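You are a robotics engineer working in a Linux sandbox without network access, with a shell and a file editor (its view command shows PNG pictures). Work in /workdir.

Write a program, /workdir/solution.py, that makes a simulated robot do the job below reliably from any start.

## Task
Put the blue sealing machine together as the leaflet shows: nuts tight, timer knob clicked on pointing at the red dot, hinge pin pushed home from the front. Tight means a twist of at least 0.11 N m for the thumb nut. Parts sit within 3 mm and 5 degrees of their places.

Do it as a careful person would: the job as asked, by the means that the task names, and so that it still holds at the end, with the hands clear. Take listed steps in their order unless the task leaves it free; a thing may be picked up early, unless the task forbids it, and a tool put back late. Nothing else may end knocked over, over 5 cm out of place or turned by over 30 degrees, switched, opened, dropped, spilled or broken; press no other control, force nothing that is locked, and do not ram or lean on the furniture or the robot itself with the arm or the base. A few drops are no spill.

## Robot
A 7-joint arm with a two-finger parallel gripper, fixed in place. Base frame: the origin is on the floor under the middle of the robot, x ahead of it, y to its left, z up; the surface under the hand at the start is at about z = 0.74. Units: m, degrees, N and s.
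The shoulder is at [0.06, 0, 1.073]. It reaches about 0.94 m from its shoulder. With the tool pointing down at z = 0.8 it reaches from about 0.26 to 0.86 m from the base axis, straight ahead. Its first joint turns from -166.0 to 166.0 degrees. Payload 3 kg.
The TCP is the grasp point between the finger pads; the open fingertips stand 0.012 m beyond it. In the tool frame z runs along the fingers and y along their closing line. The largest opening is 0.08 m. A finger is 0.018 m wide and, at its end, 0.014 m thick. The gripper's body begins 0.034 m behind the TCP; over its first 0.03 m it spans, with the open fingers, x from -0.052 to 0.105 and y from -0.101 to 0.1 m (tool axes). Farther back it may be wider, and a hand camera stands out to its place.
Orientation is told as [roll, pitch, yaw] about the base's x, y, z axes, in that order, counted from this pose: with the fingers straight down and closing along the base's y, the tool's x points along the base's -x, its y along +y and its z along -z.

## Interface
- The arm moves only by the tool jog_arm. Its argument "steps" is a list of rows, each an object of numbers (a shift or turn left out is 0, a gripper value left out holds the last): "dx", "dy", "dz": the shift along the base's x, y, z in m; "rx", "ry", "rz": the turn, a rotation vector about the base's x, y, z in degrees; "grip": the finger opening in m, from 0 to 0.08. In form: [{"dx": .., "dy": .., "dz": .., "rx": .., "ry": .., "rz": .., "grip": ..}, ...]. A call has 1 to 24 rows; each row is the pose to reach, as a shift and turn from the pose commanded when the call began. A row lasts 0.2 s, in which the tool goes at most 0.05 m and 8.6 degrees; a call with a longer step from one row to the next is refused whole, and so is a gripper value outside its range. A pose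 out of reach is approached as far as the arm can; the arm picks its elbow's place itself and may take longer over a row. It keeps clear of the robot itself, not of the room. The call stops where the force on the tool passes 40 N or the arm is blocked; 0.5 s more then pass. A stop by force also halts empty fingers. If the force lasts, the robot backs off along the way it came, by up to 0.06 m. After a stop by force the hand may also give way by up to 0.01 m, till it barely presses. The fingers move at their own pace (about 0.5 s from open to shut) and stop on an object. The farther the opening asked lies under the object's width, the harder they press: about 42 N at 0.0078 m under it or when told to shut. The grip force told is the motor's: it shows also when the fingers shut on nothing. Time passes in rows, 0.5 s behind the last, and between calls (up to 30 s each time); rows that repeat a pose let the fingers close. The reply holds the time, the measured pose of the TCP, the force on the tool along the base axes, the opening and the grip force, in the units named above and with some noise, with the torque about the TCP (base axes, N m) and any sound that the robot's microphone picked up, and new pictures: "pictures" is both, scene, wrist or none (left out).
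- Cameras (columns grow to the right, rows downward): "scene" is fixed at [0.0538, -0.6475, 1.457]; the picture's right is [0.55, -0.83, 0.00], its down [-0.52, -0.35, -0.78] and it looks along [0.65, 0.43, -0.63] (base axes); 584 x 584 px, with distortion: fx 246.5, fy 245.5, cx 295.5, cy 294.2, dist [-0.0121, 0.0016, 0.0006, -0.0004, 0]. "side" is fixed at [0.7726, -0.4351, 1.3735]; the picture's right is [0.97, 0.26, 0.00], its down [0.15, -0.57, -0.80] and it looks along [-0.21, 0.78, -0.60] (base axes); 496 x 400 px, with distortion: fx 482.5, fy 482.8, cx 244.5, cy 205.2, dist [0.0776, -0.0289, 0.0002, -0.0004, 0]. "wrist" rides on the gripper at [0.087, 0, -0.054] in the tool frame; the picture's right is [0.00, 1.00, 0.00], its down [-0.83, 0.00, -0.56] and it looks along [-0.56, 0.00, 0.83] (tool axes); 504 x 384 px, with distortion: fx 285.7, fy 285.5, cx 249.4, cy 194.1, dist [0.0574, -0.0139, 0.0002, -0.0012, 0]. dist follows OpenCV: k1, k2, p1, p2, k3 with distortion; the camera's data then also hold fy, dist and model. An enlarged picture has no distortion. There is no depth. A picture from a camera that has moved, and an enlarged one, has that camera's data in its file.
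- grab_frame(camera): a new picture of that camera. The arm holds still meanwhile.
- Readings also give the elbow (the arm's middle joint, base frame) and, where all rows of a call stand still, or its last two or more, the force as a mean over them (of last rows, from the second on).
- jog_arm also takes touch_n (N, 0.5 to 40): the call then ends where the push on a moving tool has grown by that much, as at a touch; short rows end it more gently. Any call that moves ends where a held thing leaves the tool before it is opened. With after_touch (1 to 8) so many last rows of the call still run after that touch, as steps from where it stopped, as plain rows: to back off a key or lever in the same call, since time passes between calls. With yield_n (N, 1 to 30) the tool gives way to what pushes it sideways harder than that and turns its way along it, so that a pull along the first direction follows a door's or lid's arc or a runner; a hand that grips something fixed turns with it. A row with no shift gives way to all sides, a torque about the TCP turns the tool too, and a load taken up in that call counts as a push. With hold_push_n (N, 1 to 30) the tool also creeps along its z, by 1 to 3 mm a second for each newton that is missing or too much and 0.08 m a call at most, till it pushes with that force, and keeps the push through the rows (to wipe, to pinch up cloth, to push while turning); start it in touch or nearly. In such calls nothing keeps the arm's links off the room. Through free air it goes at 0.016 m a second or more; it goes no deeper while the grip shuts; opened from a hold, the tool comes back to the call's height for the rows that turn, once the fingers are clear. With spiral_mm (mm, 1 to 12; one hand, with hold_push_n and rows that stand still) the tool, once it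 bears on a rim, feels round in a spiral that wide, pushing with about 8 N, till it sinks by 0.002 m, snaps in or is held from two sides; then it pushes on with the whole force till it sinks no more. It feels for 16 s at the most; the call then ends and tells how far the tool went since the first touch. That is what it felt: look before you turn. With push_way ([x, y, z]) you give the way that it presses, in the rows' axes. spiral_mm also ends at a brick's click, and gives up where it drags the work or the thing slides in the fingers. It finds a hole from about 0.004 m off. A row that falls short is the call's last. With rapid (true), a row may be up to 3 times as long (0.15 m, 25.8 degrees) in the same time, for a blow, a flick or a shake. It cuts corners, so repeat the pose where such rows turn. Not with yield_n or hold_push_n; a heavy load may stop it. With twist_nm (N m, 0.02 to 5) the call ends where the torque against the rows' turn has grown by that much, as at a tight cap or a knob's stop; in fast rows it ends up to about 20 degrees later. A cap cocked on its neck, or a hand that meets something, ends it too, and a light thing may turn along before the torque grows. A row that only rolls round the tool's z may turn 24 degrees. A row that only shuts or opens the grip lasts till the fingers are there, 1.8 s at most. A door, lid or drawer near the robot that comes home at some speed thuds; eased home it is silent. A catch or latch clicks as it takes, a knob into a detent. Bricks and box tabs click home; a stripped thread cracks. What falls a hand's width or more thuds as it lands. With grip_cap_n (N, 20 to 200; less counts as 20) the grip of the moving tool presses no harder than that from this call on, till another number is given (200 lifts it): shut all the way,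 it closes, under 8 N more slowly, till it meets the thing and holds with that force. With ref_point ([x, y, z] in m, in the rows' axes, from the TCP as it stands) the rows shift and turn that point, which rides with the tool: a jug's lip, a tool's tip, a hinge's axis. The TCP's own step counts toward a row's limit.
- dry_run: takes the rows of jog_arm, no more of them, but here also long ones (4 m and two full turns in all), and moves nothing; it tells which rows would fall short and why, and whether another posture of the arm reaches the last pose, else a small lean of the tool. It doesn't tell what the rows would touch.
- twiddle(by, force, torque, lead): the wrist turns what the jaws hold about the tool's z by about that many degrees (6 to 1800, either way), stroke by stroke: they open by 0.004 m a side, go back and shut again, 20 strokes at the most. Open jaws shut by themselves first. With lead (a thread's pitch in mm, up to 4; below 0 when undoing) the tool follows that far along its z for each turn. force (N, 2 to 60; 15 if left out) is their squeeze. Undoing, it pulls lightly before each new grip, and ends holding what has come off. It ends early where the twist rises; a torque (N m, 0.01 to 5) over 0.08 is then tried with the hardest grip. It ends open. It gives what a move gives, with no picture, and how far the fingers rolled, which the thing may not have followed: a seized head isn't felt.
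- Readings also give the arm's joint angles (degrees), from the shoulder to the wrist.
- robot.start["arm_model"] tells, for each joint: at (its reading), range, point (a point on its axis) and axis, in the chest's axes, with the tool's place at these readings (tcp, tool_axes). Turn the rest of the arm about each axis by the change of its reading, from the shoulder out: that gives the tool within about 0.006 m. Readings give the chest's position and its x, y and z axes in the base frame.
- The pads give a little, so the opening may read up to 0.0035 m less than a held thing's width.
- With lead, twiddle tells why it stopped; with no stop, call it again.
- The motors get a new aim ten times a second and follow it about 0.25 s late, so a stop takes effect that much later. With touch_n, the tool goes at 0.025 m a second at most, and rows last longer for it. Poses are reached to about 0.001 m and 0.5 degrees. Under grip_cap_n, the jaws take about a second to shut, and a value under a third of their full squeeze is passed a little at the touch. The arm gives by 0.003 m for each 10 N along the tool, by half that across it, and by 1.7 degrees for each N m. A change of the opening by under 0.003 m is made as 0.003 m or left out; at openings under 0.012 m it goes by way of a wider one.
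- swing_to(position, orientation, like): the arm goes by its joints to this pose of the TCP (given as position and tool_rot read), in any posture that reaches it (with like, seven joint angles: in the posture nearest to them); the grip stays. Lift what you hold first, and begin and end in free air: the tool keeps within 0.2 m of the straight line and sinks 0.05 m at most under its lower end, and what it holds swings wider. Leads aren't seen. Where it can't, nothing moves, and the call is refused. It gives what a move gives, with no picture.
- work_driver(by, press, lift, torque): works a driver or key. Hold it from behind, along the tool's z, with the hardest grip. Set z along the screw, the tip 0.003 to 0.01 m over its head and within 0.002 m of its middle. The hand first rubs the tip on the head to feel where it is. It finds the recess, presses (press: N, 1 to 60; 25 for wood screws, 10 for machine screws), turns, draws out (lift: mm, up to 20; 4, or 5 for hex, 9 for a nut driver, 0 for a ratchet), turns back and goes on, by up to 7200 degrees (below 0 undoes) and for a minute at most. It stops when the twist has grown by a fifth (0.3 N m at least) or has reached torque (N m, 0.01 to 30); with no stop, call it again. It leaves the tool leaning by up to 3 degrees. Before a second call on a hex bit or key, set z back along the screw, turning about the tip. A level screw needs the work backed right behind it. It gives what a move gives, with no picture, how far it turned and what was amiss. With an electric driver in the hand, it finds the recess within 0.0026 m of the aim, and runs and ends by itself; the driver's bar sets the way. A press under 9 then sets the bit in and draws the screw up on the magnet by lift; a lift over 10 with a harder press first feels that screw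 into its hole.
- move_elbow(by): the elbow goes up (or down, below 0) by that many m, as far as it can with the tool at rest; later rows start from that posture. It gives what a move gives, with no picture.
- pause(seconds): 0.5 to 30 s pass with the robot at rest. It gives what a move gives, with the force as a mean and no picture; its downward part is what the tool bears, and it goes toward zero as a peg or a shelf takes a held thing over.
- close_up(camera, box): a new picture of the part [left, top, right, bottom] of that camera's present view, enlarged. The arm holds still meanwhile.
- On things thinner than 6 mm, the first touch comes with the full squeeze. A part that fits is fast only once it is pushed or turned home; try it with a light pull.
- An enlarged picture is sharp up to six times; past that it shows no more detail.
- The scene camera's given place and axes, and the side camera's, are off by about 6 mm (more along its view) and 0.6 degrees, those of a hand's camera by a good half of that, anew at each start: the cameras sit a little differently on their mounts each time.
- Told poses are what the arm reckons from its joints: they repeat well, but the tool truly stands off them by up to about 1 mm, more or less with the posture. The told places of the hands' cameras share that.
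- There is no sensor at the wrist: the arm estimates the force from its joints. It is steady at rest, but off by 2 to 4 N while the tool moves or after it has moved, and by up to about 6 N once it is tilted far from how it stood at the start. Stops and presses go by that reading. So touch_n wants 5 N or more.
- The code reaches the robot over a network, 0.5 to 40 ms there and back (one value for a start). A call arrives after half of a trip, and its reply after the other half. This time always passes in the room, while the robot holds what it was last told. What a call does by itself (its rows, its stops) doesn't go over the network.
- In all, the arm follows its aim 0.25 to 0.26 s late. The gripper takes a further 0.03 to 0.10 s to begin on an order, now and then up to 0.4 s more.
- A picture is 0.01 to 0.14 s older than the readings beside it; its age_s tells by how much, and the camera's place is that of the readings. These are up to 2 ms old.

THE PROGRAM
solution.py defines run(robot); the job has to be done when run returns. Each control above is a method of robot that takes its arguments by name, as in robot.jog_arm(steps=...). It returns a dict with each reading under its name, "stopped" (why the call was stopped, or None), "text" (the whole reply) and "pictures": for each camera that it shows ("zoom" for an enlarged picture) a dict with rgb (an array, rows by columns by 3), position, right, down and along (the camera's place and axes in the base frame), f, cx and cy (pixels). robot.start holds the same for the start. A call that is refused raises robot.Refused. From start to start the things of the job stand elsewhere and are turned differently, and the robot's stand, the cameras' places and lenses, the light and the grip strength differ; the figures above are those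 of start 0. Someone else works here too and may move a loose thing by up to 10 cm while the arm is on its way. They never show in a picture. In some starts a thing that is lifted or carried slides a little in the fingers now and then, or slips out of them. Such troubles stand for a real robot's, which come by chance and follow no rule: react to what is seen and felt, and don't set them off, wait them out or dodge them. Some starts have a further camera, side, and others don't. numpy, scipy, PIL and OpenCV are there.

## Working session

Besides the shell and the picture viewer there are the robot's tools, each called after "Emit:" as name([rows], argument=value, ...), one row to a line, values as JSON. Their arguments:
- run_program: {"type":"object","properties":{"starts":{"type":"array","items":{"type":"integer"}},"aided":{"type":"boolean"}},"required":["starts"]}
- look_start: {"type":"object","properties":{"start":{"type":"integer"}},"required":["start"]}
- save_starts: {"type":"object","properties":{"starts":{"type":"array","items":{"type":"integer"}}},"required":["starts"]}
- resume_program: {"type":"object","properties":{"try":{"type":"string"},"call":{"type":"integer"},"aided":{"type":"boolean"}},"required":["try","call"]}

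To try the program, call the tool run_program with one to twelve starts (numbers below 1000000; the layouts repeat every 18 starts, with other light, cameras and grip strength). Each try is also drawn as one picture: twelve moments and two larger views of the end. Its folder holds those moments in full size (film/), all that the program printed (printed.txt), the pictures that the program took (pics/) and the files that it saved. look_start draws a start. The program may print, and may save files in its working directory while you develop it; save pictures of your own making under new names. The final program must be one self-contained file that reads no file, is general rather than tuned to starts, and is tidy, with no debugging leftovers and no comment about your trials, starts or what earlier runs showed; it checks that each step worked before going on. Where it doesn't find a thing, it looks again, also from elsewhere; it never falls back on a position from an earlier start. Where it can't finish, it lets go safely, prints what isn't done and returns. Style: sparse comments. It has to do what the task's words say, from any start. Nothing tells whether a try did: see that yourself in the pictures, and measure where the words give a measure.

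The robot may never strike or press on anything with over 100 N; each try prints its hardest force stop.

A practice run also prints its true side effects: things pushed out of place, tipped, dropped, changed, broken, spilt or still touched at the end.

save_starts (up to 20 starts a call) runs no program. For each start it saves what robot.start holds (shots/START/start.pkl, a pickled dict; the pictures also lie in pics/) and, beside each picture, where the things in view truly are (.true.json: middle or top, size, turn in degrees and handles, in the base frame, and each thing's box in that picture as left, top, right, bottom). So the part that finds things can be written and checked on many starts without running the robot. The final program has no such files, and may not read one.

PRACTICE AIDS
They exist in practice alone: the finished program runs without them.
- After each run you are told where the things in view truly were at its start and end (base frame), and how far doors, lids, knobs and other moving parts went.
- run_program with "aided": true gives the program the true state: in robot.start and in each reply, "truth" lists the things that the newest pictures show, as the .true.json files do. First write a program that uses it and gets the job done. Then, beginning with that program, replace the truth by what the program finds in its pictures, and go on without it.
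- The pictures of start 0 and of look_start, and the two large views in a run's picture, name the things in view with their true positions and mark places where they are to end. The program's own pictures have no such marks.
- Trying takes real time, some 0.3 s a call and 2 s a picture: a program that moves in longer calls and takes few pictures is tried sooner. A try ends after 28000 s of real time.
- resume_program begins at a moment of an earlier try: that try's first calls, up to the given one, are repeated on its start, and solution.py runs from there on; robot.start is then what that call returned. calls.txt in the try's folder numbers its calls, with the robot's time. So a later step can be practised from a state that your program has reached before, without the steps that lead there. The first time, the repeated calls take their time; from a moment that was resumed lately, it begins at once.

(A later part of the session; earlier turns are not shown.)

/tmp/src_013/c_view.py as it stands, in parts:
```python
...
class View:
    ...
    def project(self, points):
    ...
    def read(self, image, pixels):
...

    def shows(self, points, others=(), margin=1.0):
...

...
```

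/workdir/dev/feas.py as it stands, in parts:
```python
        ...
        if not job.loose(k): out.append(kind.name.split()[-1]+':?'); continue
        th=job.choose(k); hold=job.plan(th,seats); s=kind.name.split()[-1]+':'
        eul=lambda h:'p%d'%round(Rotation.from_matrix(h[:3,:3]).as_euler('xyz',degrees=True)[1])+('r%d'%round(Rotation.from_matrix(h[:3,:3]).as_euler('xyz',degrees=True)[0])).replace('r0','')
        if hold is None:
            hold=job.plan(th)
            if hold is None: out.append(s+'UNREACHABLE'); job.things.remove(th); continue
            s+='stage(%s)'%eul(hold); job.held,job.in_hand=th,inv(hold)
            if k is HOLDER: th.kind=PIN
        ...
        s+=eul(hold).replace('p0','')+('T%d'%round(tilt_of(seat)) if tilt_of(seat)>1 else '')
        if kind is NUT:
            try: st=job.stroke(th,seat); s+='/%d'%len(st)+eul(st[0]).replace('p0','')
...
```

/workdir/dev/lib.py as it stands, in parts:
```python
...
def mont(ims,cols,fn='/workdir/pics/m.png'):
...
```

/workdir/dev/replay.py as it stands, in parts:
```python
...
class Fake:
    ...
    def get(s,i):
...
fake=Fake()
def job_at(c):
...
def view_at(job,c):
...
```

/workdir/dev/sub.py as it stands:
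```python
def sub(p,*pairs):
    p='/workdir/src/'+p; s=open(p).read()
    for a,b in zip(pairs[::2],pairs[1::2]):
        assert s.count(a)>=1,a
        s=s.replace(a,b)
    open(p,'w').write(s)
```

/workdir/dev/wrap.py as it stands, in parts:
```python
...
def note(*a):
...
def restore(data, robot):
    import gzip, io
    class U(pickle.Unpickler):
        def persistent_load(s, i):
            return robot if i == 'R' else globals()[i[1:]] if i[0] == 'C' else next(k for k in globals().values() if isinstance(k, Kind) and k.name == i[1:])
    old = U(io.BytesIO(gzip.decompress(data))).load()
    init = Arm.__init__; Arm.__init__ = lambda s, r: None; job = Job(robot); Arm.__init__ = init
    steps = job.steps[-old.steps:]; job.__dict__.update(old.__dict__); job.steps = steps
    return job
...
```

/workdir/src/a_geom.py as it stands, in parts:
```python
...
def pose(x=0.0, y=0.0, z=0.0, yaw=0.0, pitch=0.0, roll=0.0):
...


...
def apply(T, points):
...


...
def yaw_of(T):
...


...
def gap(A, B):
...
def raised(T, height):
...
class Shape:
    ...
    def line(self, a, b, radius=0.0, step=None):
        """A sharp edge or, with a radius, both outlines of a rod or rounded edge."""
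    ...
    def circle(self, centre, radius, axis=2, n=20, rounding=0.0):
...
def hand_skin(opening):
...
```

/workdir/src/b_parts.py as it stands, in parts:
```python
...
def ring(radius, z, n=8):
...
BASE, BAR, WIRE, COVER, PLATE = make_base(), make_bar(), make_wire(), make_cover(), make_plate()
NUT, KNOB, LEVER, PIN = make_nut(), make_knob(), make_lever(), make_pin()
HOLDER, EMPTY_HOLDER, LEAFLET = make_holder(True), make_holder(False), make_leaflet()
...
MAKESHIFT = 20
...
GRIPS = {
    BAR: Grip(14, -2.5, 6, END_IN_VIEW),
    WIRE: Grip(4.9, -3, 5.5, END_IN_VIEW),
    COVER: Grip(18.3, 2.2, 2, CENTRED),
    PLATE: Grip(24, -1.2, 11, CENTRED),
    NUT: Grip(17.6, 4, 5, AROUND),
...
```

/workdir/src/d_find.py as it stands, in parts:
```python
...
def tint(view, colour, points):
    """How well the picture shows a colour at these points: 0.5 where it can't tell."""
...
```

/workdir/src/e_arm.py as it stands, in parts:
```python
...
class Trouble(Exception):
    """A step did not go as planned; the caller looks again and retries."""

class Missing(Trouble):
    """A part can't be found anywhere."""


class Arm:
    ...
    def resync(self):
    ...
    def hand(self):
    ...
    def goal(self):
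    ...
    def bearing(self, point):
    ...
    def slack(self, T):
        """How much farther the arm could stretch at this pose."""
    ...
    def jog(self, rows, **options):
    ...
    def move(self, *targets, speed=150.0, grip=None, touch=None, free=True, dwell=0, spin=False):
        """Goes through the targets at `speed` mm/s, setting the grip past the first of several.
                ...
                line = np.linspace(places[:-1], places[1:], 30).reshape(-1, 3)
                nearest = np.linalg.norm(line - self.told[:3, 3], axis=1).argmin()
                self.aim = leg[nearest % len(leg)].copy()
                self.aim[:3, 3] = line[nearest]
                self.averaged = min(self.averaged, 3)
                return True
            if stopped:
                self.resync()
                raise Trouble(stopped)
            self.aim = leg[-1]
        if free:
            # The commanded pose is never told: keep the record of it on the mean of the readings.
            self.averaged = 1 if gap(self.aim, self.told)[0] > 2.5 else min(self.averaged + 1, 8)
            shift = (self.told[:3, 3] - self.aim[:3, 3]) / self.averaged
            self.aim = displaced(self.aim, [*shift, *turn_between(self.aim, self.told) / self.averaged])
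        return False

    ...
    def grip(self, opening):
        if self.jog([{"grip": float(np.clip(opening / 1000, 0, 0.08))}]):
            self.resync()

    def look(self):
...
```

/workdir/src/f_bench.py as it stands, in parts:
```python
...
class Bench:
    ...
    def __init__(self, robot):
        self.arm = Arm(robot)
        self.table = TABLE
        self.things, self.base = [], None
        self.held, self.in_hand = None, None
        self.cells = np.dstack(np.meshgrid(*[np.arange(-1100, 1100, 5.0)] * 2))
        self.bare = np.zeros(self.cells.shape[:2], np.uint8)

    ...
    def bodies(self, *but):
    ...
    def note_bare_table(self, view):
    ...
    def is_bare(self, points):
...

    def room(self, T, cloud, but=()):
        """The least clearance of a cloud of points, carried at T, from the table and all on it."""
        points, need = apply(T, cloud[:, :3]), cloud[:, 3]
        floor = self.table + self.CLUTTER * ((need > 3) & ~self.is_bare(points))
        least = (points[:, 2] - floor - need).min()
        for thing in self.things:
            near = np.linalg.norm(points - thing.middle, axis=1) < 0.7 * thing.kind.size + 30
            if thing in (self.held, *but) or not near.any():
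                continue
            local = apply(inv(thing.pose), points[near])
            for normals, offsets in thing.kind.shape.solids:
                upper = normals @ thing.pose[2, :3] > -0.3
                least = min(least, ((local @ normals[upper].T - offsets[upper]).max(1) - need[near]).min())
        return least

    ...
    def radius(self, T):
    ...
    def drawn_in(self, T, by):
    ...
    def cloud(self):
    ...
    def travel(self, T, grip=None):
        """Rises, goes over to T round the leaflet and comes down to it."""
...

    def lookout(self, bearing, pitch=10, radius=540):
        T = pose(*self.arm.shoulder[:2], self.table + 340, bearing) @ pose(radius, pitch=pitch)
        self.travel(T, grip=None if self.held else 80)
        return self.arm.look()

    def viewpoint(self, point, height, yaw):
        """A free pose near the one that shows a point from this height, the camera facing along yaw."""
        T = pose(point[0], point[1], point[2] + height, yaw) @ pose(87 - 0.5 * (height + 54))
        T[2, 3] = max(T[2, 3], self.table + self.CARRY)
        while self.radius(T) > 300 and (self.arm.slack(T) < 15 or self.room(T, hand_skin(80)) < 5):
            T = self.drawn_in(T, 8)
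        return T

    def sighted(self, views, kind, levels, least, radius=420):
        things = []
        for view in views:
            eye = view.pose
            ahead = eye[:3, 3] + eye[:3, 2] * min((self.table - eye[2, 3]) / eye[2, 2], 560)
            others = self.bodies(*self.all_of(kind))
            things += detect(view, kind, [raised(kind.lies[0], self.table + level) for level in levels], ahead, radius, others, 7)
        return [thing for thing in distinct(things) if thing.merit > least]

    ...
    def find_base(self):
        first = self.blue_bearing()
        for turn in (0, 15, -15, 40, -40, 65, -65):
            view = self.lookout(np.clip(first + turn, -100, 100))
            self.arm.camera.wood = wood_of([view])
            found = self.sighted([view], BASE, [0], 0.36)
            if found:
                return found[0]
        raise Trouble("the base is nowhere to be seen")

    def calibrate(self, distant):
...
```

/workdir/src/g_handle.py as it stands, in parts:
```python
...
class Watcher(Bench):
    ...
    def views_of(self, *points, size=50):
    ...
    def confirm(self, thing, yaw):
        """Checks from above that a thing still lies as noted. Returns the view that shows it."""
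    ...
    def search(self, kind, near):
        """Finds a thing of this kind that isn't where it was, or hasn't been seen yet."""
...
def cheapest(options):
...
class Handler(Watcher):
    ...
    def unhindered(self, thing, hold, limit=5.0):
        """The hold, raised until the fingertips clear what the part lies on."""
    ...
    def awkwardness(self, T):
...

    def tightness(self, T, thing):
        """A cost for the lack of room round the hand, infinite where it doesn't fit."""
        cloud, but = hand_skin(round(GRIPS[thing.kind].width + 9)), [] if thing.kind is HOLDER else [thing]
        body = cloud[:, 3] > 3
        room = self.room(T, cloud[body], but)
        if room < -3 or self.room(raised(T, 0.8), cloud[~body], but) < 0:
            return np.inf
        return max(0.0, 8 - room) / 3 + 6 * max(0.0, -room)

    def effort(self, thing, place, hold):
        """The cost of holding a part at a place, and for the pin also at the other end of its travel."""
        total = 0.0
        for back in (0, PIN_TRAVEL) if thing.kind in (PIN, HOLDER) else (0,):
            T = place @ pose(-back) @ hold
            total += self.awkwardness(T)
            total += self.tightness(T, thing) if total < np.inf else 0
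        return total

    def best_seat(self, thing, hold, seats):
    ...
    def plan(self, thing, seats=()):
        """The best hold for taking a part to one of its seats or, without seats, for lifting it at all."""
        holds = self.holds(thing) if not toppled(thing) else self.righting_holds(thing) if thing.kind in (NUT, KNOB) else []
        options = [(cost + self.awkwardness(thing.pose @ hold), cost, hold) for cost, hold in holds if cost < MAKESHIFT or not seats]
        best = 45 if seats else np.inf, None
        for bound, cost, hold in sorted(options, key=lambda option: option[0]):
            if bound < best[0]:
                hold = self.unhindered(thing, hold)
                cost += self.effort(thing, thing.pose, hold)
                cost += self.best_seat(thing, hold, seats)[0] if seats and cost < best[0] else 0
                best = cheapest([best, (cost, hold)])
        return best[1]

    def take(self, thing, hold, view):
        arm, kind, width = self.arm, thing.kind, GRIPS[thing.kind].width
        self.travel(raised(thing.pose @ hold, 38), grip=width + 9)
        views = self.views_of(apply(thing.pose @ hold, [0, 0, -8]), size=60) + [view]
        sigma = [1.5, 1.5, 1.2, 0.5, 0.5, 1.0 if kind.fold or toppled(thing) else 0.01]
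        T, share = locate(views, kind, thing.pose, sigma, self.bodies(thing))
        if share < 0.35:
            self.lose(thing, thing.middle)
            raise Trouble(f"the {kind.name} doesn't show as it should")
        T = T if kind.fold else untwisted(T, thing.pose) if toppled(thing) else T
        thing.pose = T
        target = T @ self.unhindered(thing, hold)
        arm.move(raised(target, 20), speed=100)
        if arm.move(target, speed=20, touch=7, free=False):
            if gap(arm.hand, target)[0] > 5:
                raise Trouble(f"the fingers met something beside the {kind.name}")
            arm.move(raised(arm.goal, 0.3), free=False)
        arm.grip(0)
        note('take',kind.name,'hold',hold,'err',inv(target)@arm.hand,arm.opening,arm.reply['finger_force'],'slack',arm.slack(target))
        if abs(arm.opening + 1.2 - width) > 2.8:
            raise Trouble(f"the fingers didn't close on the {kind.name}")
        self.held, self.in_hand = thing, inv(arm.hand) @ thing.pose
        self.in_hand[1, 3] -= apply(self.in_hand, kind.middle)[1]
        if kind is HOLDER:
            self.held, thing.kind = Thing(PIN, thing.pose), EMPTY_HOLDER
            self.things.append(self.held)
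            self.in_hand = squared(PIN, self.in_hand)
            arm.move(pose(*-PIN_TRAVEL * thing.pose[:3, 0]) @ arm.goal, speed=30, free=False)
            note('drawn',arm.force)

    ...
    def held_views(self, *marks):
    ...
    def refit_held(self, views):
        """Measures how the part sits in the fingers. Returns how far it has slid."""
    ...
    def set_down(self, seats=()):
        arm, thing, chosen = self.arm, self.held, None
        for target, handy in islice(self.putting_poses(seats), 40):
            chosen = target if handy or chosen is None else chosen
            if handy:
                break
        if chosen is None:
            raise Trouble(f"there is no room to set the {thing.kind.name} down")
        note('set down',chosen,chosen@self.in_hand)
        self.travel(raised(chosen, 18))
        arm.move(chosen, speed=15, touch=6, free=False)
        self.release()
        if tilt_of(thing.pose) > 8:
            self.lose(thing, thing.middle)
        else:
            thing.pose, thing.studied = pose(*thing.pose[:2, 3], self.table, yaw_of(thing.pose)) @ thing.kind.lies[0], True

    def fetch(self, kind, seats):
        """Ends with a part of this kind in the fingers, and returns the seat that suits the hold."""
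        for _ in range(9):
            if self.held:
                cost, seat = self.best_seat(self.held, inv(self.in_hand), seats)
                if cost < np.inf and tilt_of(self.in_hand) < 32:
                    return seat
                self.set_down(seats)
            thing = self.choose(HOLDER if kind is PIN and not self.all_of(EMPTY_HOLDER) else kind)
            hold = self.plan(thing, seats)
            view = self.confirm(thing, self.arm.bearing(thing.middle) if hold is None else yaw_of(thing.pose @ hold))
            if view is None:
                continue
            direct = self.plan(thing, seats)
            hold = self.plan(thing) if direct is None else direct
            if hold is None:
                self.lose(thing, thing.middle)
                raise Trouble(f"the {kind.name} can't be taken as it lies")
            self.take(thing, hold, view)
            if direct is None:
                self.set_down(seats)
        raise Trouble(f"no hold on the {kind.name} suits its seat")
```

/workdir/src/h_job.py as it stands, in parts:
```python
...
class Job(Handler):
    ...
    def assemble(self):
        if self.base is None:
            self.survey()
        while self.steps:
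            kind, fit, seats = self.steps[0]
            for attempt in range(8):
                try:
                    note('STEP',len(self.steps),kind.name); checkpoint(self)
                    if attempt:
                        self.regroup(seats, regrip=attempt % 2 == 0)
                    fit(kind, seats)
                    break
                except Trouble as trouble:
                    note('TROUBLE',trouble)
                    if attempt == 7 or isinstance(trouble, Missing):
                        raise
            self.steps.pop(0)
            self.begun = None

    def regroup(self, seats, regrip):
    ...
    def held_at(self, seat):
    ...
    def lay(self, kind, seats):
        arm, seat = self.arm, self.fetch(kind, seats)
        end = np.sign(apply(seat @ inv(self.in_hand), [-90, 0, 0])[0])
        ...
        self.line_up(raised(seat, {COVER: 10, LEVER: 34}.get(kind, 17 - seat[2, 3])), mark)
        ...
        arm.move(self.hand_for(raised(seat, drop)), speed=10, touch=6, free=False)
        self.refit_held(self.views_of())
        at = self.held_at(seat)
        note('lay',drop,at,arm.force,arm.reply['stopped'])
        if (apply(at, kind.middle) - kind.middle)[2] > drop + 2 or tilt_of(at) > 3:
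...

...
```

View /workdir/pics/m.png

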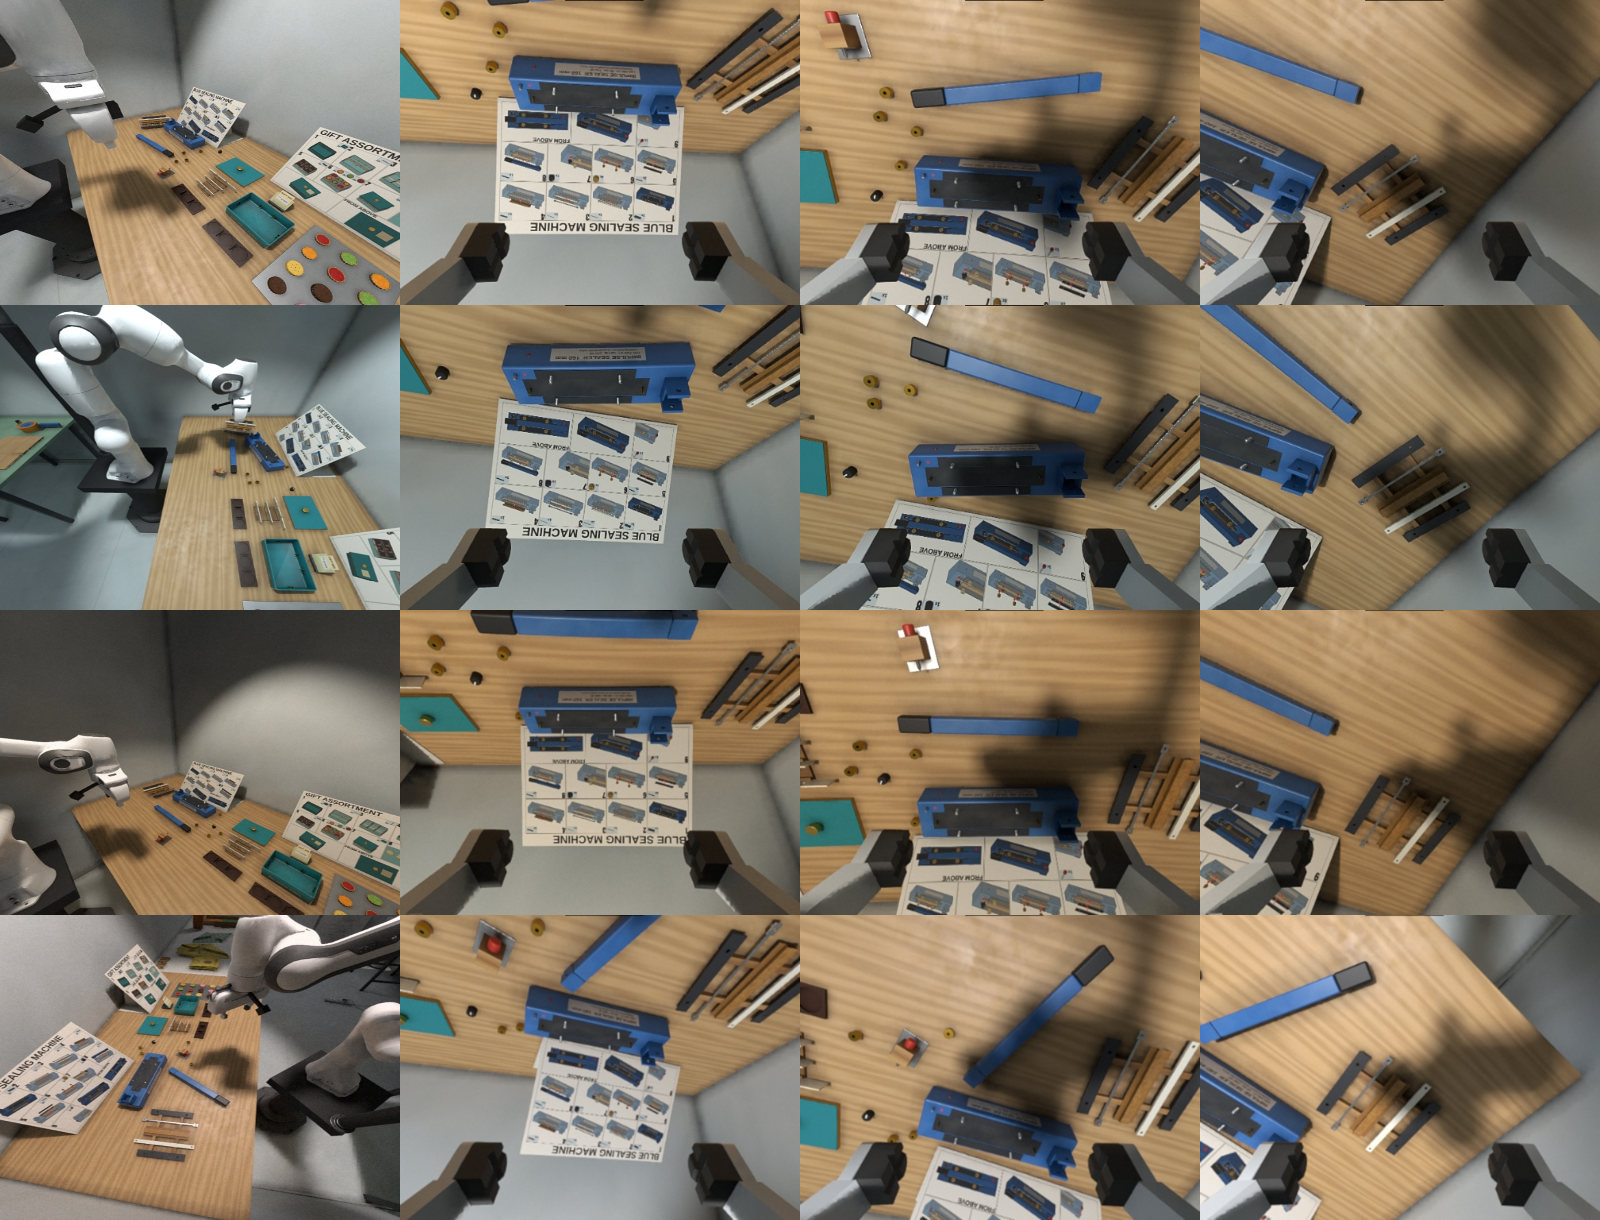

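```bash
cd /workdir; python - <<'E'
exec(open('dev/sub.py').read())
sub('f_bench.py','''        self.things, self.base = [], None
''','''        self.things, self.base = [], None
        self.walls, self.caution = [], 0.0
''','''    def room(self, T, cloud, but=()):
        """The least clearance of a cloud of points, carried at T, from the table and all on it."""
        points, need = apply(T, cloud[:, :3]), cloud[:, 3]
        floor = self.table + self.CLUTTER * ((need > 3) & ~self.is_bare(points))
        least = (points[:, 2] - floor - need).min()
''','''    def walls_in(self, views):
        """Straight borders of the table that face the robot, each as an outward normal and an offset."""
        points = np.c_[self.cells.reshape(-1, 2), np.full(self.bare.size, self.table)]
        votes = np.zeros(len(points))
        for view in views:
            seen = np.linalg.norm(points - view.pose[:3, 3], axis=1) < 900
            seen[seen] = view.shows(points[seen], self.bodies(), 4)
            votes[seen] += tint(view, "grey", points[seen]) - 0.4
        points, grey = points[votes != 0, :2] - self.arm.shoulder[:2], votes[votes != 0] > 0
        walls = []
        while len(walls) < 3:
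            lines = []
            for normal in ring(1, 0, 720)[:, :2]:
                distance = (points @ normal).clip(0, 1499).astype(int)
                beyond = [np.bincount(distance[side], minlength=1500)[::-1].cumsum()[::-1] for side in (grey, ~grey)]
                merit = (beyond[0][:-80] - beyond[0][80:] - 3 * beyond[1][:-80])[250:]
                lines.append((merit.max(), normal, 250 + merit.argmax()))
            merit, normal, distance = max(lines, key=lambda line: line[0])
            note('wall',merit,normal,distance+normal@self.arm.shoulder[:2])
            if merit < 300:
                break
            walls.append((normal, distance + normal @ self.arm.shoulder[:2]))
            points, grey = (a[points @ normal < distance - 5] for a in (points, grey))
        return walls

    def room(self, T, cloud, but=()):
        """The least clearance of a cloud of points, carried at T, from the walls, the table and all on it."""
        points, bulky = apply(T, cloud[:, :3]), cloud[:, 3] > 3
        need = cloud[:, 3] + self.caution * bulky
        least = (points[:, 2] - self.table - self.CLUTTER * (bulky & ~self.is_bare(points)) - need).min()
        for normal, offset in self.walls:
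            least = min(least, (offset - points[:, :2] @ normal - need).min() - 3)
''','''                return found[0]
        raise Trouble("the base is nowhere''','''                return found[0]
            self.walls += self.walls_in([view])
        raise Trouble("the base is nowhere''','''(0, 15, -15, 40, -40, 65, -65)''','''(0, -15, 15, -35, 35, -55, 55)''',
'''        for view in views:
            self.note_bare_table(view)
''','''        self.walls = self.walls_in(views + [ahead])
        for view in views:
            self.note_bare_table(view)
''','''        self.travel(T, grip=None if self.held else 80)
''','''        self.travel(self.freed(T), grip=None if self.held else 80)
''','''        while self.radius(T) > 300 and (self.arm.slack(T) < 15 or self.room(T, hand_skin(80)) < 5):
            T = self.drawn_in(T, 8)
        return T
''','''        return self.freed(T)
''','''    def lookout(self''','''    def freed(self, T):
        while self.radius(T) > 300 and (self.arm.slack(T) < 15 or self.room(T, hand_skin(80)) < 5):
            T = self.drawn_in(T, 8)
        return T

    def lookout(self''')
E
sed -i 's/^    steps = job.steps\[-old.steps:\]; job.__dict__.update/    steps = job.steps[-old.steps:]; job.__dict__.update/' dev/wrap.py
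cat > /tmp/w1.py <<'E'
import sys
ims=[]
for RUN in sys.argv[1:]:
    exec(open('/workdir/dev/replay.py').read()); locate=_locate
    c=min(int(f[-7:-3]) for f in glob.glob(R+'/ck*')); job=job_at(c)
    G=[i+1 for i,e in enumerate(fake.L[:c]) if e[0]=='grab_frame']
    V=[view_at(job,k) for k in G[-8:-4]]
    job.things=[t for t in job.things if t.kind in (BASE,LEAFLET)]
    t=time.time(); print(RUN,G); W=job.walls_in(V); print(time.time()-t)
    v=V[-1]; im=v.rgb[:,:,::-1].copy()
    for n,o in W:
        for p in v.project(np.array([[*(n*o+s*np.array([n[1],-n[0]])),job.table] for s in range(-1500,1500,20)])): cv2.circle(im,tuple(int(round(x)) for x in p),1,(0,255,0))
    ims.append(im)
mont(ims,4)
E
python /tmp/w1.py $(cd runs; ls -d 019_*)
```

```text
019_start38 [2, 4, 6, 8, 10, 13, 15, 18, 20]
[22 t0] wall 1169 [-0.71  0.71] 652.50
[22 t0] wall 584 [0.72 0.69] 1156.37
[22 t0] wall 143 [-1.   -0.01] 189.80
0.6375892162322998
019_start39 [2, 4, 6, 8, 10, 12, 15, 17, 20, 22]
[24 t0] wall 1493 [0. 1.] 695.10
[24 t0] wall 13 [ 0.74 -0.68] 1020.17
0.48869800567626953
019_start41 [2, 4, 6, 8, 10, 13, 15, 18, 20]
[22 t0] wall 1161 [0. 1.] 845.10
[22 t0] wall 865 [ 1.   -0.02] 1045.09
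[22 t0] wall 122 [ 0.68 -0.73] 848.91
0.5692970752716064
019_start42 [2, 4, 6, 8, 10, 13, 15, 18, 20]
[22 t0] wall 1720 [0. 1.] 545.90
[22 t0] wall 1109 [1.   0.01] 1045.00
[22 t0] wall 203 [ 0.69 -0.72] 1046.75
0.529942512512207
019_start44 [2, 4, 6, 8, 10, 13, 15, 18, 20]
[22 t0] wall 1112 [-0.01  1.  ] 792.58
[22 t0] wall 60 [ 0.72 -0.69] 984.16
0.4996337890625
019_start45 [2, 4, 6, 8, 10, 13, 15, 18, 20]
[22 t0] wall 1565 [0. 1.] 645.10
[22 t0] wall 880 [ 1.   -0.01] 1049.00
[22 t0] wall 4 [-0.29 -0.96] 355.36
0.5601353645324707
019_start46 [2, 4, 6, 8, 10, 13, 15, 18, 20]
[22 t0] wall 1232 [-0.01  1.  ] 696.38
[22 t0] wall 347 [ 0.7  -0.71] 985.13
[22 t0] wall 24 [ 0.65 -0.76] 936.04
0.5818448066711426
019_start47 [2, 4, 6, 8, 10, 13, 15, 18, 20]
[22 t0] wall 1391 [0. 1.] 496.00
[22 t0] wall 160 [ 0.59 -0.8 ] 1053.69
0.4841444492340088
019_start48 [2, 4, 6, 8, 10, 13, 15, 18, 20]
[22 t0] wall 1231 [-0.01  1.  ] 643.48
[22 t0] wall 727 [1.   0.01] 1050.90
[22 t0] wall 191 [ 0.72 -0.69] 1002.09
0.5494165420532227
019_start49 [2, 4, 6, 8, 10, 13, 15, 18, 20]
[22 t0] wall 1924 [0. 1.] 595.10
[22 t0] wall 16 [ 0.72 -0.69] 1070.16
0.48195338249206543
019_start51 [2, 4, 6, 8, 10, 13, 15, 18, 20]
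[22 t0] wall 1385 [0. 1.] 745.90
[22 t0] wall 934 [1.   0.01] 1048.10
[22 t0] wall 77 [ 0.64 -0.77] 913.31
0.5523302555084229
019_start52 [2, 4, 6, 8, 10, 13, 15, 18, 20]
[22 t0] wall 1180 [0. 1.] 846.00
[22 t0] wall 707 [1. 0.] 1046.00
[22 t0] wall 106 [ 0.62 -0.78] 821.35
0.5693931579589844
```

View /workdir/pics/m.png

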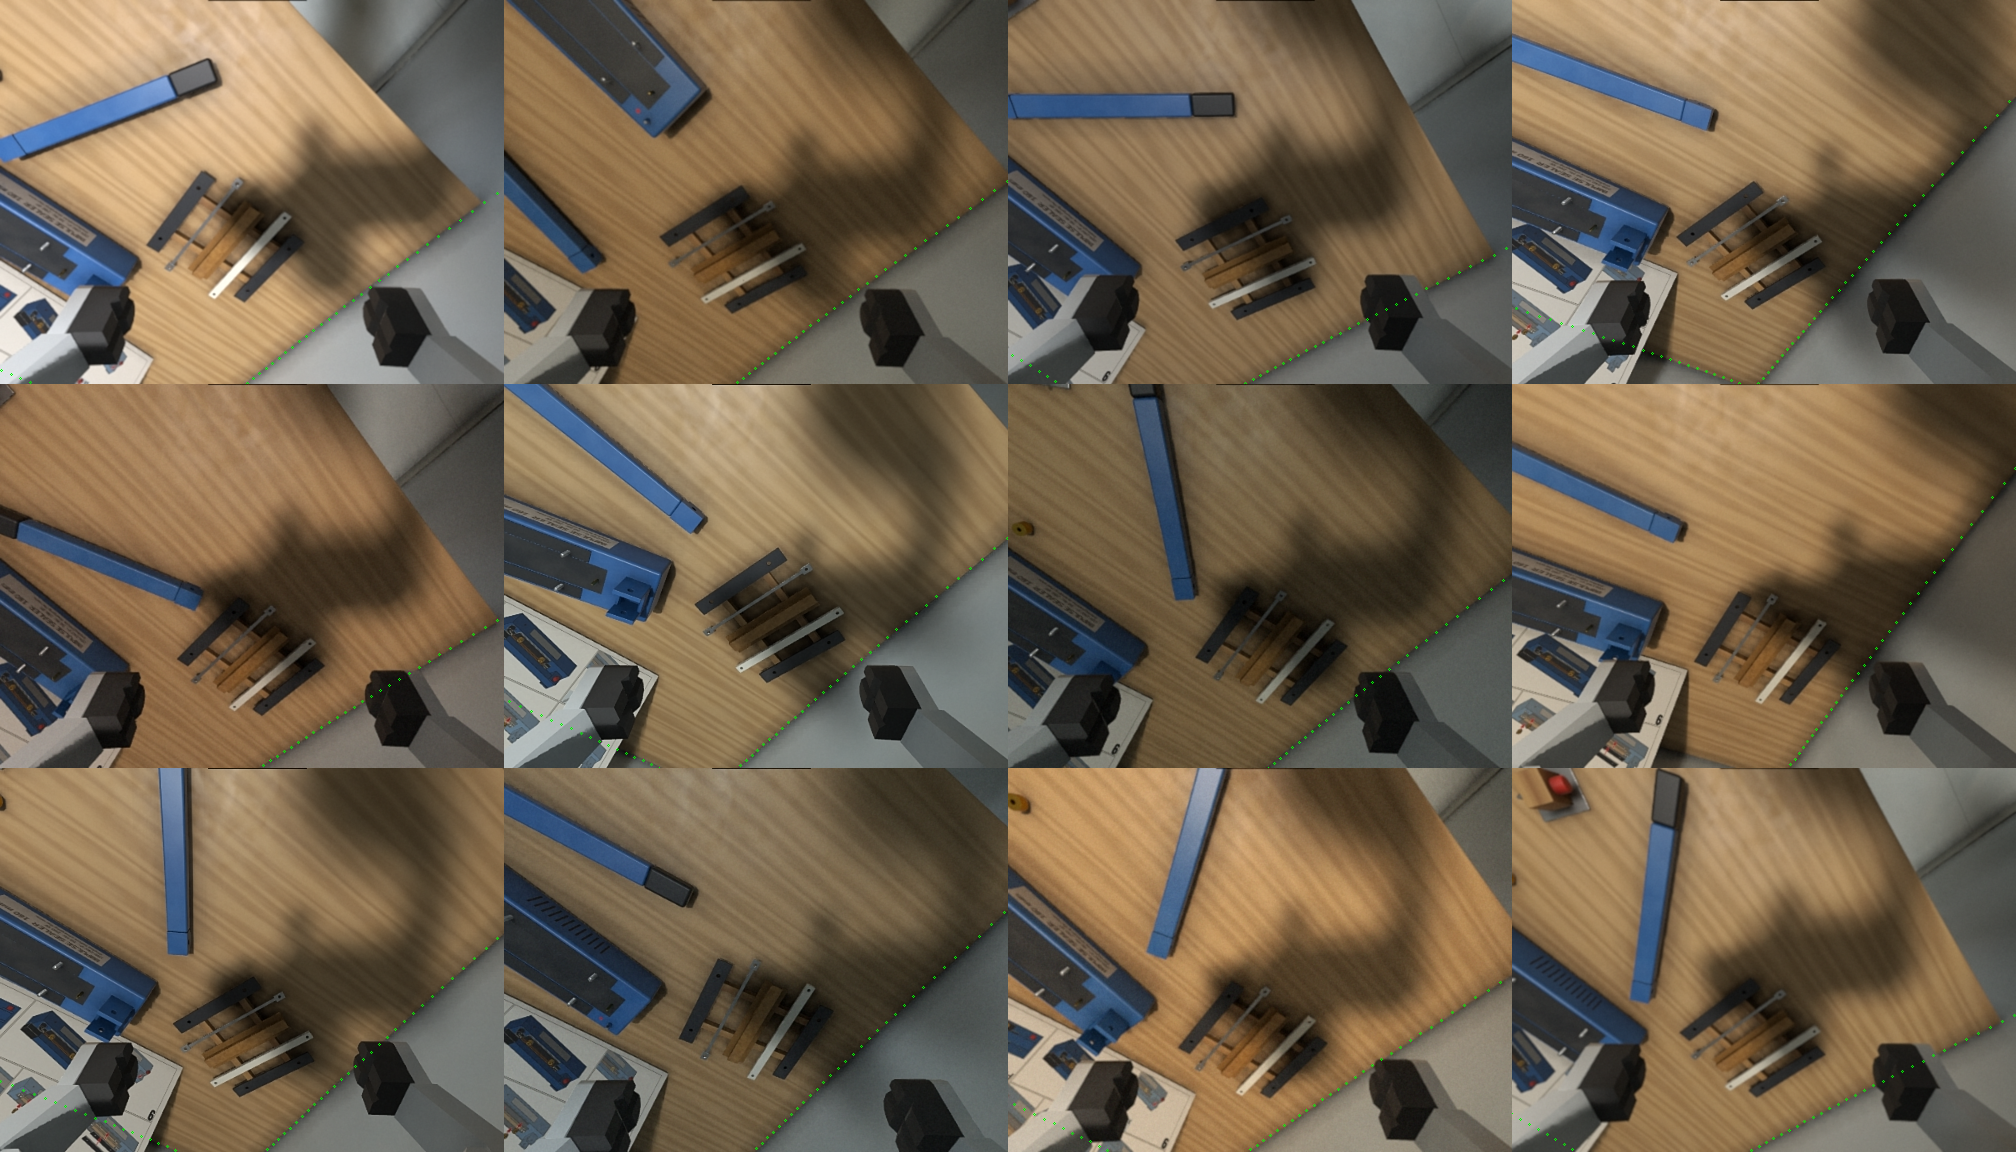

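```bash
cd /workdir; grep '^\[\(12[0-9]\|13[0-9]\|14[0-9]\|15[0-9]\|16[0-9]\) ' runs/019_start41/log.txt | cut -c1-190; grep '^\(139\|140\|141\|142\) ' runs/019_start41/replies.txt | sed 's/joint angles[^|]*|//' | cut -c1-420
```

```text
[120 t166]    refit_base base <742.0 319.8 799.8|r0.0 p-0.2 y-90.1> moved <0.1 0.2 0.4|r0.0 p-0.0 y-0.0> 0.85
[120 t166]    misplacement plate <767.3 319.3 800.7|r-0.0 p-0.2 y-89.9> moved <0.4 -0.2 -0.2|r-0.0 p0.0 y0.2> 0.90
[120 t166] INSPECT clamp plate <0.4 -0.2 -0.2|r-0.0 p0.0 y0.2> 0.90
[120 t166] STEP 8 clamp plate
[122 t171]    merit_of plate <566.4 682.9 753.3|r0.0 p-0.0 y170.2> moved <-0.5 -0.7 -0.2|r0.0 p-0.0 y0.1> 0.86
[122 t171] confirm clamp plate <566.4 682.9 753.3|r0.0 p-0.0 y170.2> 0.86 <566.4 683.2 752.9|r0.0 p-0.0 y170.2> 0.84
[125 t176]    take plate <566.7 683.6 752.6|r0.1 p0.1 y170.3> moved <-0.2 -0.7 -0.7|r0.1 p0.1 y0.0> 0.92
[128 t179] take clamp plate hold <26.8 1.3 8.4|r7.0 p-27.0 y180.0> err <0.1 -0.2 0.1|r0.1 p-0.1 y0.1> 23.10 22.20 slack 9.22
[128 t179] set down <385.1 575.2 757.9|r7.0 p-27.1 y107.4> <375.0 600.0 749.4|r0.0 p0.0 y-72.7>
[135 t193]    merit_of plate <375.1 600.5 740.8|r-0.0 p-0.0 y-69.5> moved <-0.2 -0.0 -0.0|r-0.0 p-0.0 y3.0> 0.64
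[135 t193] confirm clamp plate <375.1 600.5 740.8|r-0.0 p-0.0 y-69.5> 0.63 <374.9 601.0 740.5|r-0.0 p-0.0 y-69.3> 0.95
[138 t195]    take plate <375.3 600.6 740.4|r-0.0 p0.1 y-69.3> moved <0.6 0.2 -0.1|r-0.0 p0.1 y-0.0> 0.72
[141 t199] take clamp plate hold <6.0 -0.0 10.9|r0.0 p0.0 y180.0> err <-0.4 -0.1 0.7|r-0.0 p0.0 y-0.0> 29.40 0.10 slack 122.23
[141 t199] TROUBLE the fingers didn't close on the clamp plate
[141 t199] STEP 8 clamp plate
[144 t205]    merit_of plate <375.3 601.0 740.3|r-0.0 p0.1 y-69.3> moved <-0.4 0.2 -0.0|r0.0 p-0.0 y-0.0> 0.95
[144 t205] confirm clamp plate <375.3 601.0 740.3|r-0.0 p0.1 y-69.3> 0.95 <375.3 601.1 740.2|r-0.0 p0.1 y-69.3> 0.95
[147 t207]    take plate <375.6 600.9 740.5|r-0.0 p0.2 y-69.3> moved <0.3 0.2 0.2|r0.0 p0.1 y-0.0> 0.72
[150 t210] take clamp plate hold <6.0 -0.0 11.2|r0.0 p0.0 y180.0> err <0.1 -0.0 0.5|r-0.0 p0.1 y0.0> 23.10 21.70 slack 122.07
[154 t215]    refit_held plate <716.0 319.8 862.0|r0.2 p-0.7 y-90.5> moved <-0.0 -0.1 0.1|r0.1 p-0.4 y-0.1> 0.82
[154 t215]    refit_base base <742.0 319.8 799.4|r0.0 p-0.2 y-90.1> moved <0.0 -0.0 -0.4|r-0.0 p-0.0 y-0.0> 0.78
[158 t216]    refit_held plate <716.5 320.8 820.8|r0.4 p-0.1 y-90.2> moved <-0.2 0.1 0.5|r0.1 p0.2 y0.0> 0.90
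[158 t216]    refit_base base <742.2 319.9 799.2|r0.0 p-0.2 y-90.3> moved <-0.1 0.2 -0.2|r-0.0 p0.0 y-0.1> 0.31
[161 t219] lined <0.2 0.2 -0.2|r-0.2 p-0.1 y-0.1> slack 77.05
[163 t221]    refit_held plate <716.9 319.3 808.2|r-0.3 p-0.2 y-90.1> moved <0.5 -0.0 0.1|r0.0 p0.2 y0.0> 0.63
[163 t221]    refit_held plate <716.9 319.2 808.3|r-0.3 p-0.2 y-90.1> moved <0.6 -0.0 0.2|r-0.0 p0.2 y0.0> 0.63
[163 t221]    refit_held plate <716.4 318.0 810.6|r-1.4 p-2.2 y-90.5> moved <1.8 -0.6 2.5|r-1.1 p-1.8 y-0.4> 0.78
[163 t221] lay 8.00 <1.9 -0.3 10.1|r-1.3 p-1.9 y-0.4> [-0.4  0.8  1.1] None
[163 t221] TROUBLE the clamp plate doesn't go down
[163 t221] STEP 8 clamp plate
[163 t221] set down <597.0 378.6 752.2|r-0.9 p-1.9 y-54.7> <600.0 375.0 743.7|r0.0 p0.0 y124.8>
139 jog_arm {} 1 t: 196.2 | position: [0.3789, 0.5947, 0.7716] | tool_rot: [0.0, -0.2, 110.7] | wrist_force: [2.8, -0.2, 1.9] | torque: [-0.14, 0.26, 0.04] | grip_width: 0.0334 | finger_force: 0.2 |  joints allow a turn about the tool's z of: [190.0, -190.0]
140 jog_arm {'touch_n': 7} 6 t: 197.9 | position: [0.3792, 0.5939, 0.7523] | tool_rot: [0.0, -0.1, 110.6] | wrist_force: [1.3, -0.9, 2.6] | torque: [-0.12, 0.09, -0.06] | grip_width: 0.0334 | finger_force: 0.0 |  joints allow a turn about the tool's z of: [190.0, -190.0]
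141 jog_arm {} 1 t: 198.6 | position: [0.3792, 0.5938, 0.7523] | tool_rot: [0.0, -0.1, 110.7] | wrist_force: [1.5, 0.5, 3.0] | mean force: [0.21, -2.94, 8.67] | torque: [-0.18, -0.01, -0.02] | grip_width: 0.0294 | finger_force: 0.1 |  joints allow a turn about the tool's z of: [190.0, -190.0] | stops so far: 1, the hardest at 40 N | stopped in row 1: the force on the tool passed its limit at 40 N (the readings are fr
142 jog_arm {} 1 t: 202.5 | position: [0.3792, 0.5938, 0.7523] | tool_rot: [0.0, -0.2, 110.7] | wrist_force: [1.1, 1.6, 1.5] | mean force: [1.23, 1.35, 1.37] | torque: [-0.18, 0.01, -0.04] | grip_width: 0.0372 | finger_force: 0.2 |  joints allow a turn about the tool's z of: [190.0, -190.0] | stops so far: 1, the hardest at 40 N
```

```bash
cd /workdir; grep -h -o 'stopped in row [0-9]*: .\{0,90\}' runs/01[5-9]*/replies.txt | sed 's/row [0-9]*//; s/[0-9.]\+/N/g' | sort | uniq -c | sort -rn | head
python - <<'E'
exec(open('dev/sub.py').read())
sub('f_bench.py',"- need).min() - 3)","- need).min())","if merit < 300:","if merit < 450:")
sub('e_arm.py','''class Missing(Trouble):''','''class Bump(Trouble):
    """The arm ran into something."""


class Missing(Trouble):''','''                raise Trouble(stopped)
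''','''                raise (Bump if re.search("limit|blocked", stopped) else Trouble)(stopped)
''','''        if self.jog([{"grip": float(np.clip(opening / 1000, 0, 0.08))}]):
            self.resync()
''','''        """Sets the opening, easing upward if the fingertips catch on what is under them."""
        for _ in range(3):
            stopped = self.jog([{"grip": float(np.clip(opening / 1000, 0, 0.08))}])
            if stopped:
                self.resync()
            if not stopped or "limit" not in stopped:
                return
            self.move(raised(self.goal, 0.3), free=False)
''')
sub('g_handle.py','''    def tightness(self, T, thing):
        """A cost for the lack of room round the hand, infinite where it doesn't fit."""
        cloud, but = hand_skin(round(GRIPS[thing.kind].width + 9)), [] if thing.kind is HOLDER else [thing]
        body = cloud[:, 3] > 3
''','''    def tightness(self, T, thing, aside=0):
        """A cost for the lack of room round the hand, infinite where it doesn't fit."""
        cloud = np.vstack([hand_skin(round(GRIPS[thing.kind].width + 9 + 2 * k)) for k in range(0, abs(aside) + 1, 10)])
        body, but = cloud[:, 3] > 3, [] if thing.kind is HOLDER else [thing]
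''','''    def effort(self, thing, place, hold):''','''    def effort(self, thing, place, hold, aside=0):''',
'''            T = place @ pose(-back) @ hold
''','''            T = place @ pose(-back, aside) @ hold
''','''self.tightness(T, thing) if total''','''self.tightness(T, thing, aside) if total''',
'''        """The best hold for taking a part to one of its seats or, without seats, for lifting it at all."""
''','''        """The best hold for taking a part to one of its seats or, without seats, for lifting it at all.

        Where room is short the hand stands aside, and the closing fingers sweep the part over.
        """
''','''        options = [(cost + self.awkwardness(thing.pose @ hold), cost, hold) for cost, hold in holds if cost < MAKESHIFT or not seats]
        best = 45 if seats else np.inf, None
        for bound, cost, hold in sorted(options, key=lambda option: option[0]):
            if bound < best[0]:
                hold = self.unhindered(thing, hold)
                cost += self.effort(thing, thing.pose, hold)
                cost += self.best_seat(thing, hold, seats)[0] if seats and cost < best[0] else 0
                best = cheapest([best, (cost, hold)])
        return best[1]

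    def take(self, thing, hold, view):
        arm, kind, width = self.arm, thing.kind, GRIPS[thing.kind].width
        self.travel(raised(thing.pose @ hold, 38), grip=width + 9)
''','''        options = [(cost + abs(aside) / 3, hold, aside) for cost, hold in holds if cost < MAKESHIFT or not seats
                   for aside in ((0, -10, 10, -20, 20) if thing.kind.fold == 180 else (0,))]
        bounds = [cost + self.awkwardness(thing.pose @ pose(y=aside) @ hold) for cost, hold, aside in options]
        best = 45 if seats else np.inf, None
        for k in np.argsort(bounds):
            if bounds[k] < best[0]:
                cost, hold, aside = options[k]
                hold = self.unhindered(thing, hold)
                cost += self.effort(thing, thing.pose, hold, aside)
                cost += self.best_seat(thing, hold, seats)[0] if seats and cost < best[0] else 0
                best = cheapest([best, (cost, (hold, aside))])
        return best[1]

    def take(self, thing, view, hold, aside):
        arm, kind, width = self.arm, thing.kind, GRIPS[thing.kind].width
        self.travel(raised(thing.pose @ pose(y=aside) @ hold, 38), grip=width + 9 + 2 * abs(aside))
''','''        target = T @ self.unhindered(thing, hold)
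        arm.move(raised(target, 20), speed=100)
        if arm.move(target, speed=20, touch=7, free=False):
            if gap(arm.hand, target)[0] > 5:
                raise Trouble(f"the fingers met something beside the {kind.name}")
            arm.move(raised(arm.goal, 0.3), free=False)
''','''        target = T @ pose(y=aside) @ self.unhindered(thing, hold)
        grounded = apply(target, self.cloud()[:, :3])[:, 2].min() < self.table + 1
        arm.move(raised(target, 20), speed=100)
        if arm.move(raised(target, -4 * grounded), speed=12 if grounded else 20, touch=7, free=False) or grounded:
            if gap(arm.hand, target)[0] > 5:
                raise Trouble(f"the fingers met something beside the {kind.name}")
            arm.move(raised(arm.goal, arm.hand[2, 3] - arm.goal[2, 3] + (0.25 if kind is WIRE else 0.6)), free=False)
''',"note('take',kind.name,'hold',hold,","note('take',kind.name,'hold',hold,aside,",
'''            hold = self.plan(thing, seats)
            view = self.confirm(thing, self.arm.bearing(thing.middle) if hold is None else yaw_of(thing.pose @ hold))
            if view is None:
                continue
            direct = self.plan(thing, seats)
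            hold = self.plan(thing) if direct is None else direct
            if hold is None:
''','''            direct = self.plan(thing, seats)
            view = self.confirm(thing, yaw_of(thing.pose @ direct[0]) if direct else self.arm.bearing(thing.middle))
            if view is None:
                continue
            direct = self.plan(thing, seats)
            way = direct or self.plan(thing)
            if not way:
''','''            self.take(thing, hold, view)
            if direct is None:
''','''            self.take(thing, view, *way)
            if not direct:
''','''        arm.move(chosen, speed=15, touch=6, free=False)
''','''        if arm.move(raised(chosen, 0.5), speed=15, touch=6, free=False):
            arm.move(raised(arm.goal, 0.5), free=False)
''')
sub('h_job.py','''                    note('TROUBLE',trouble)
''','''                    note('TROUBLE',trouble)
                    self.caution = self.caution + 6 if isinstance(trouble, Bump) else self.caution / 2
''','''            self.steps.pop(0)
            self.begun = None
''','''            self.steps.pop(0)
            self.begun, self.caution = None, 0.0
''','''        self.refit_held(self.views_of())
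        at = self.held_at(seat)
        note('lay\'''','''        self.refit_held(self.held_views(apply(self.base.pose, mark)))
        at = self.held_at(seat)
        note('lay\'''')
E
python - <<'E'
s=open('/workdir/dev/feas.py').read()
s=s.replace("    out=[]\n","    ty=[t['centre'][1]*1000 for t in lay if t['name']=='tartlet insert']\n    WY={0:746,3:696,5:846,6:546,8:796,9:646,10:696,11:496,12:646,13:596,15:746,16:846}\n    job.walls=[(np.array([-.707,.707]),652)] if n==2 else [(np.array([0,1.]),WY.get(n) or ty[0]+911)] if n in WY or ty else []\n    out=[]\n")
s=s.replace("hold=job.plan(th,seats); s=","hold,aside=job.plan(th,seats) or (None,0); s=").replace("            hold=job.plan(th)\n","            hold,aside=job.plan(th) or (None,0)\n").replace("'stage(%s)'%eul(hold)","'stage(%s x%d a%d)'%(eul(hold),hold[0,3],aside)").replace("            hold=job.plan(th,seats)\n","            hold,aside=job.plan(th,seats)\n").replace("        if kind is NUT:","        if aside: s+='a%d'%aside\n        if kind is NUT:")
open('/workdir/dev/feas.py','w').write(s)
E
dev/mk.sh; nproc; time (for g in "0 1 2 3 4" "5 6 7 8" "9 10 11 12" "13 14 15 16 17"; do python dev/feas.py $g & done; wait)
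```

```text
     93 stopped in : the force on the tool changed by as much as was asked; the commanded pose now lies on the 
     47 stopped in : the force on the tool passed its limit at N N (the readings are from after the stop); the
      2 stopped in : the held thing left the tool; the commanded pose is now the measured one
2
0 noleaf bar:p-6 plate:p-12a-10 arm:x163
5  bar:p-12 plate:stage(p12 x-71 a-20) nut:p-6/17p-7 knob:p-6 arm:x163 pin:p-6
1  plate:p22a-20 knob:p-6 arm:x162
9  plate:a-20 nut:stage(p0 x0 a0)/17 arm:x163
2  nut:p-12/17 nut:p-17/17 knob:p-6 arm:x163
13  plate:p-12 plate:stage(p-15r7 x-24 a0) nut:p-12/17 arm:stage(p-6 x164 a0)x97
3 noleaf plate:p-6a-20 nut:p-6/17 knob:p17 arm:stage(p0 x162 a0)x97 pin:p14r19
10  plate:p-12a-10 nut:p12/17 nut:p-12/17 arm:x163
14  bar:p-6 plate:p-22 arm:x163
4 noleaf plate:p-12a20 nut:p-6/17 knob:p-22 arm:x163
6 noleaf bar:UNREACHABLE plate:p-6a-20 nut:p-6/17 nut:p6/17 arm:x163
15 noleaf bar:stage(p0r7 x-21 a0) plate:p-17 nut:p12/17 arm:x162
11  bar:stage(p0r7 x-22 a0) plate:a10 plate:stage(p0r7 x-21 a-20) nut:stage(p0r11 x0 a0)/17 arm:x163
7  plate:a-10 nut:p6/17 arm:x162
12 noleaf bar:p-17 plate:stage(p-22r7 x-25 a-20)a10 arm:x162
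8 noleaf bar:p-12 plate:p-6 plate:p-27 nut:p-12/9p-13 arm:x163 pin:p-12
16  bar:stage(p-17 x-25 a0) cover:p-6 plate:stage(p-17 x-72 a-10)p-12a20 nut:p-12/11p-13 knob:p22 arm:x97 pin:p-6
17 noleaf nut:p6/17 arm:x163
real	0m17.457s
user	0m32.690s
sys	0m0.254s
```

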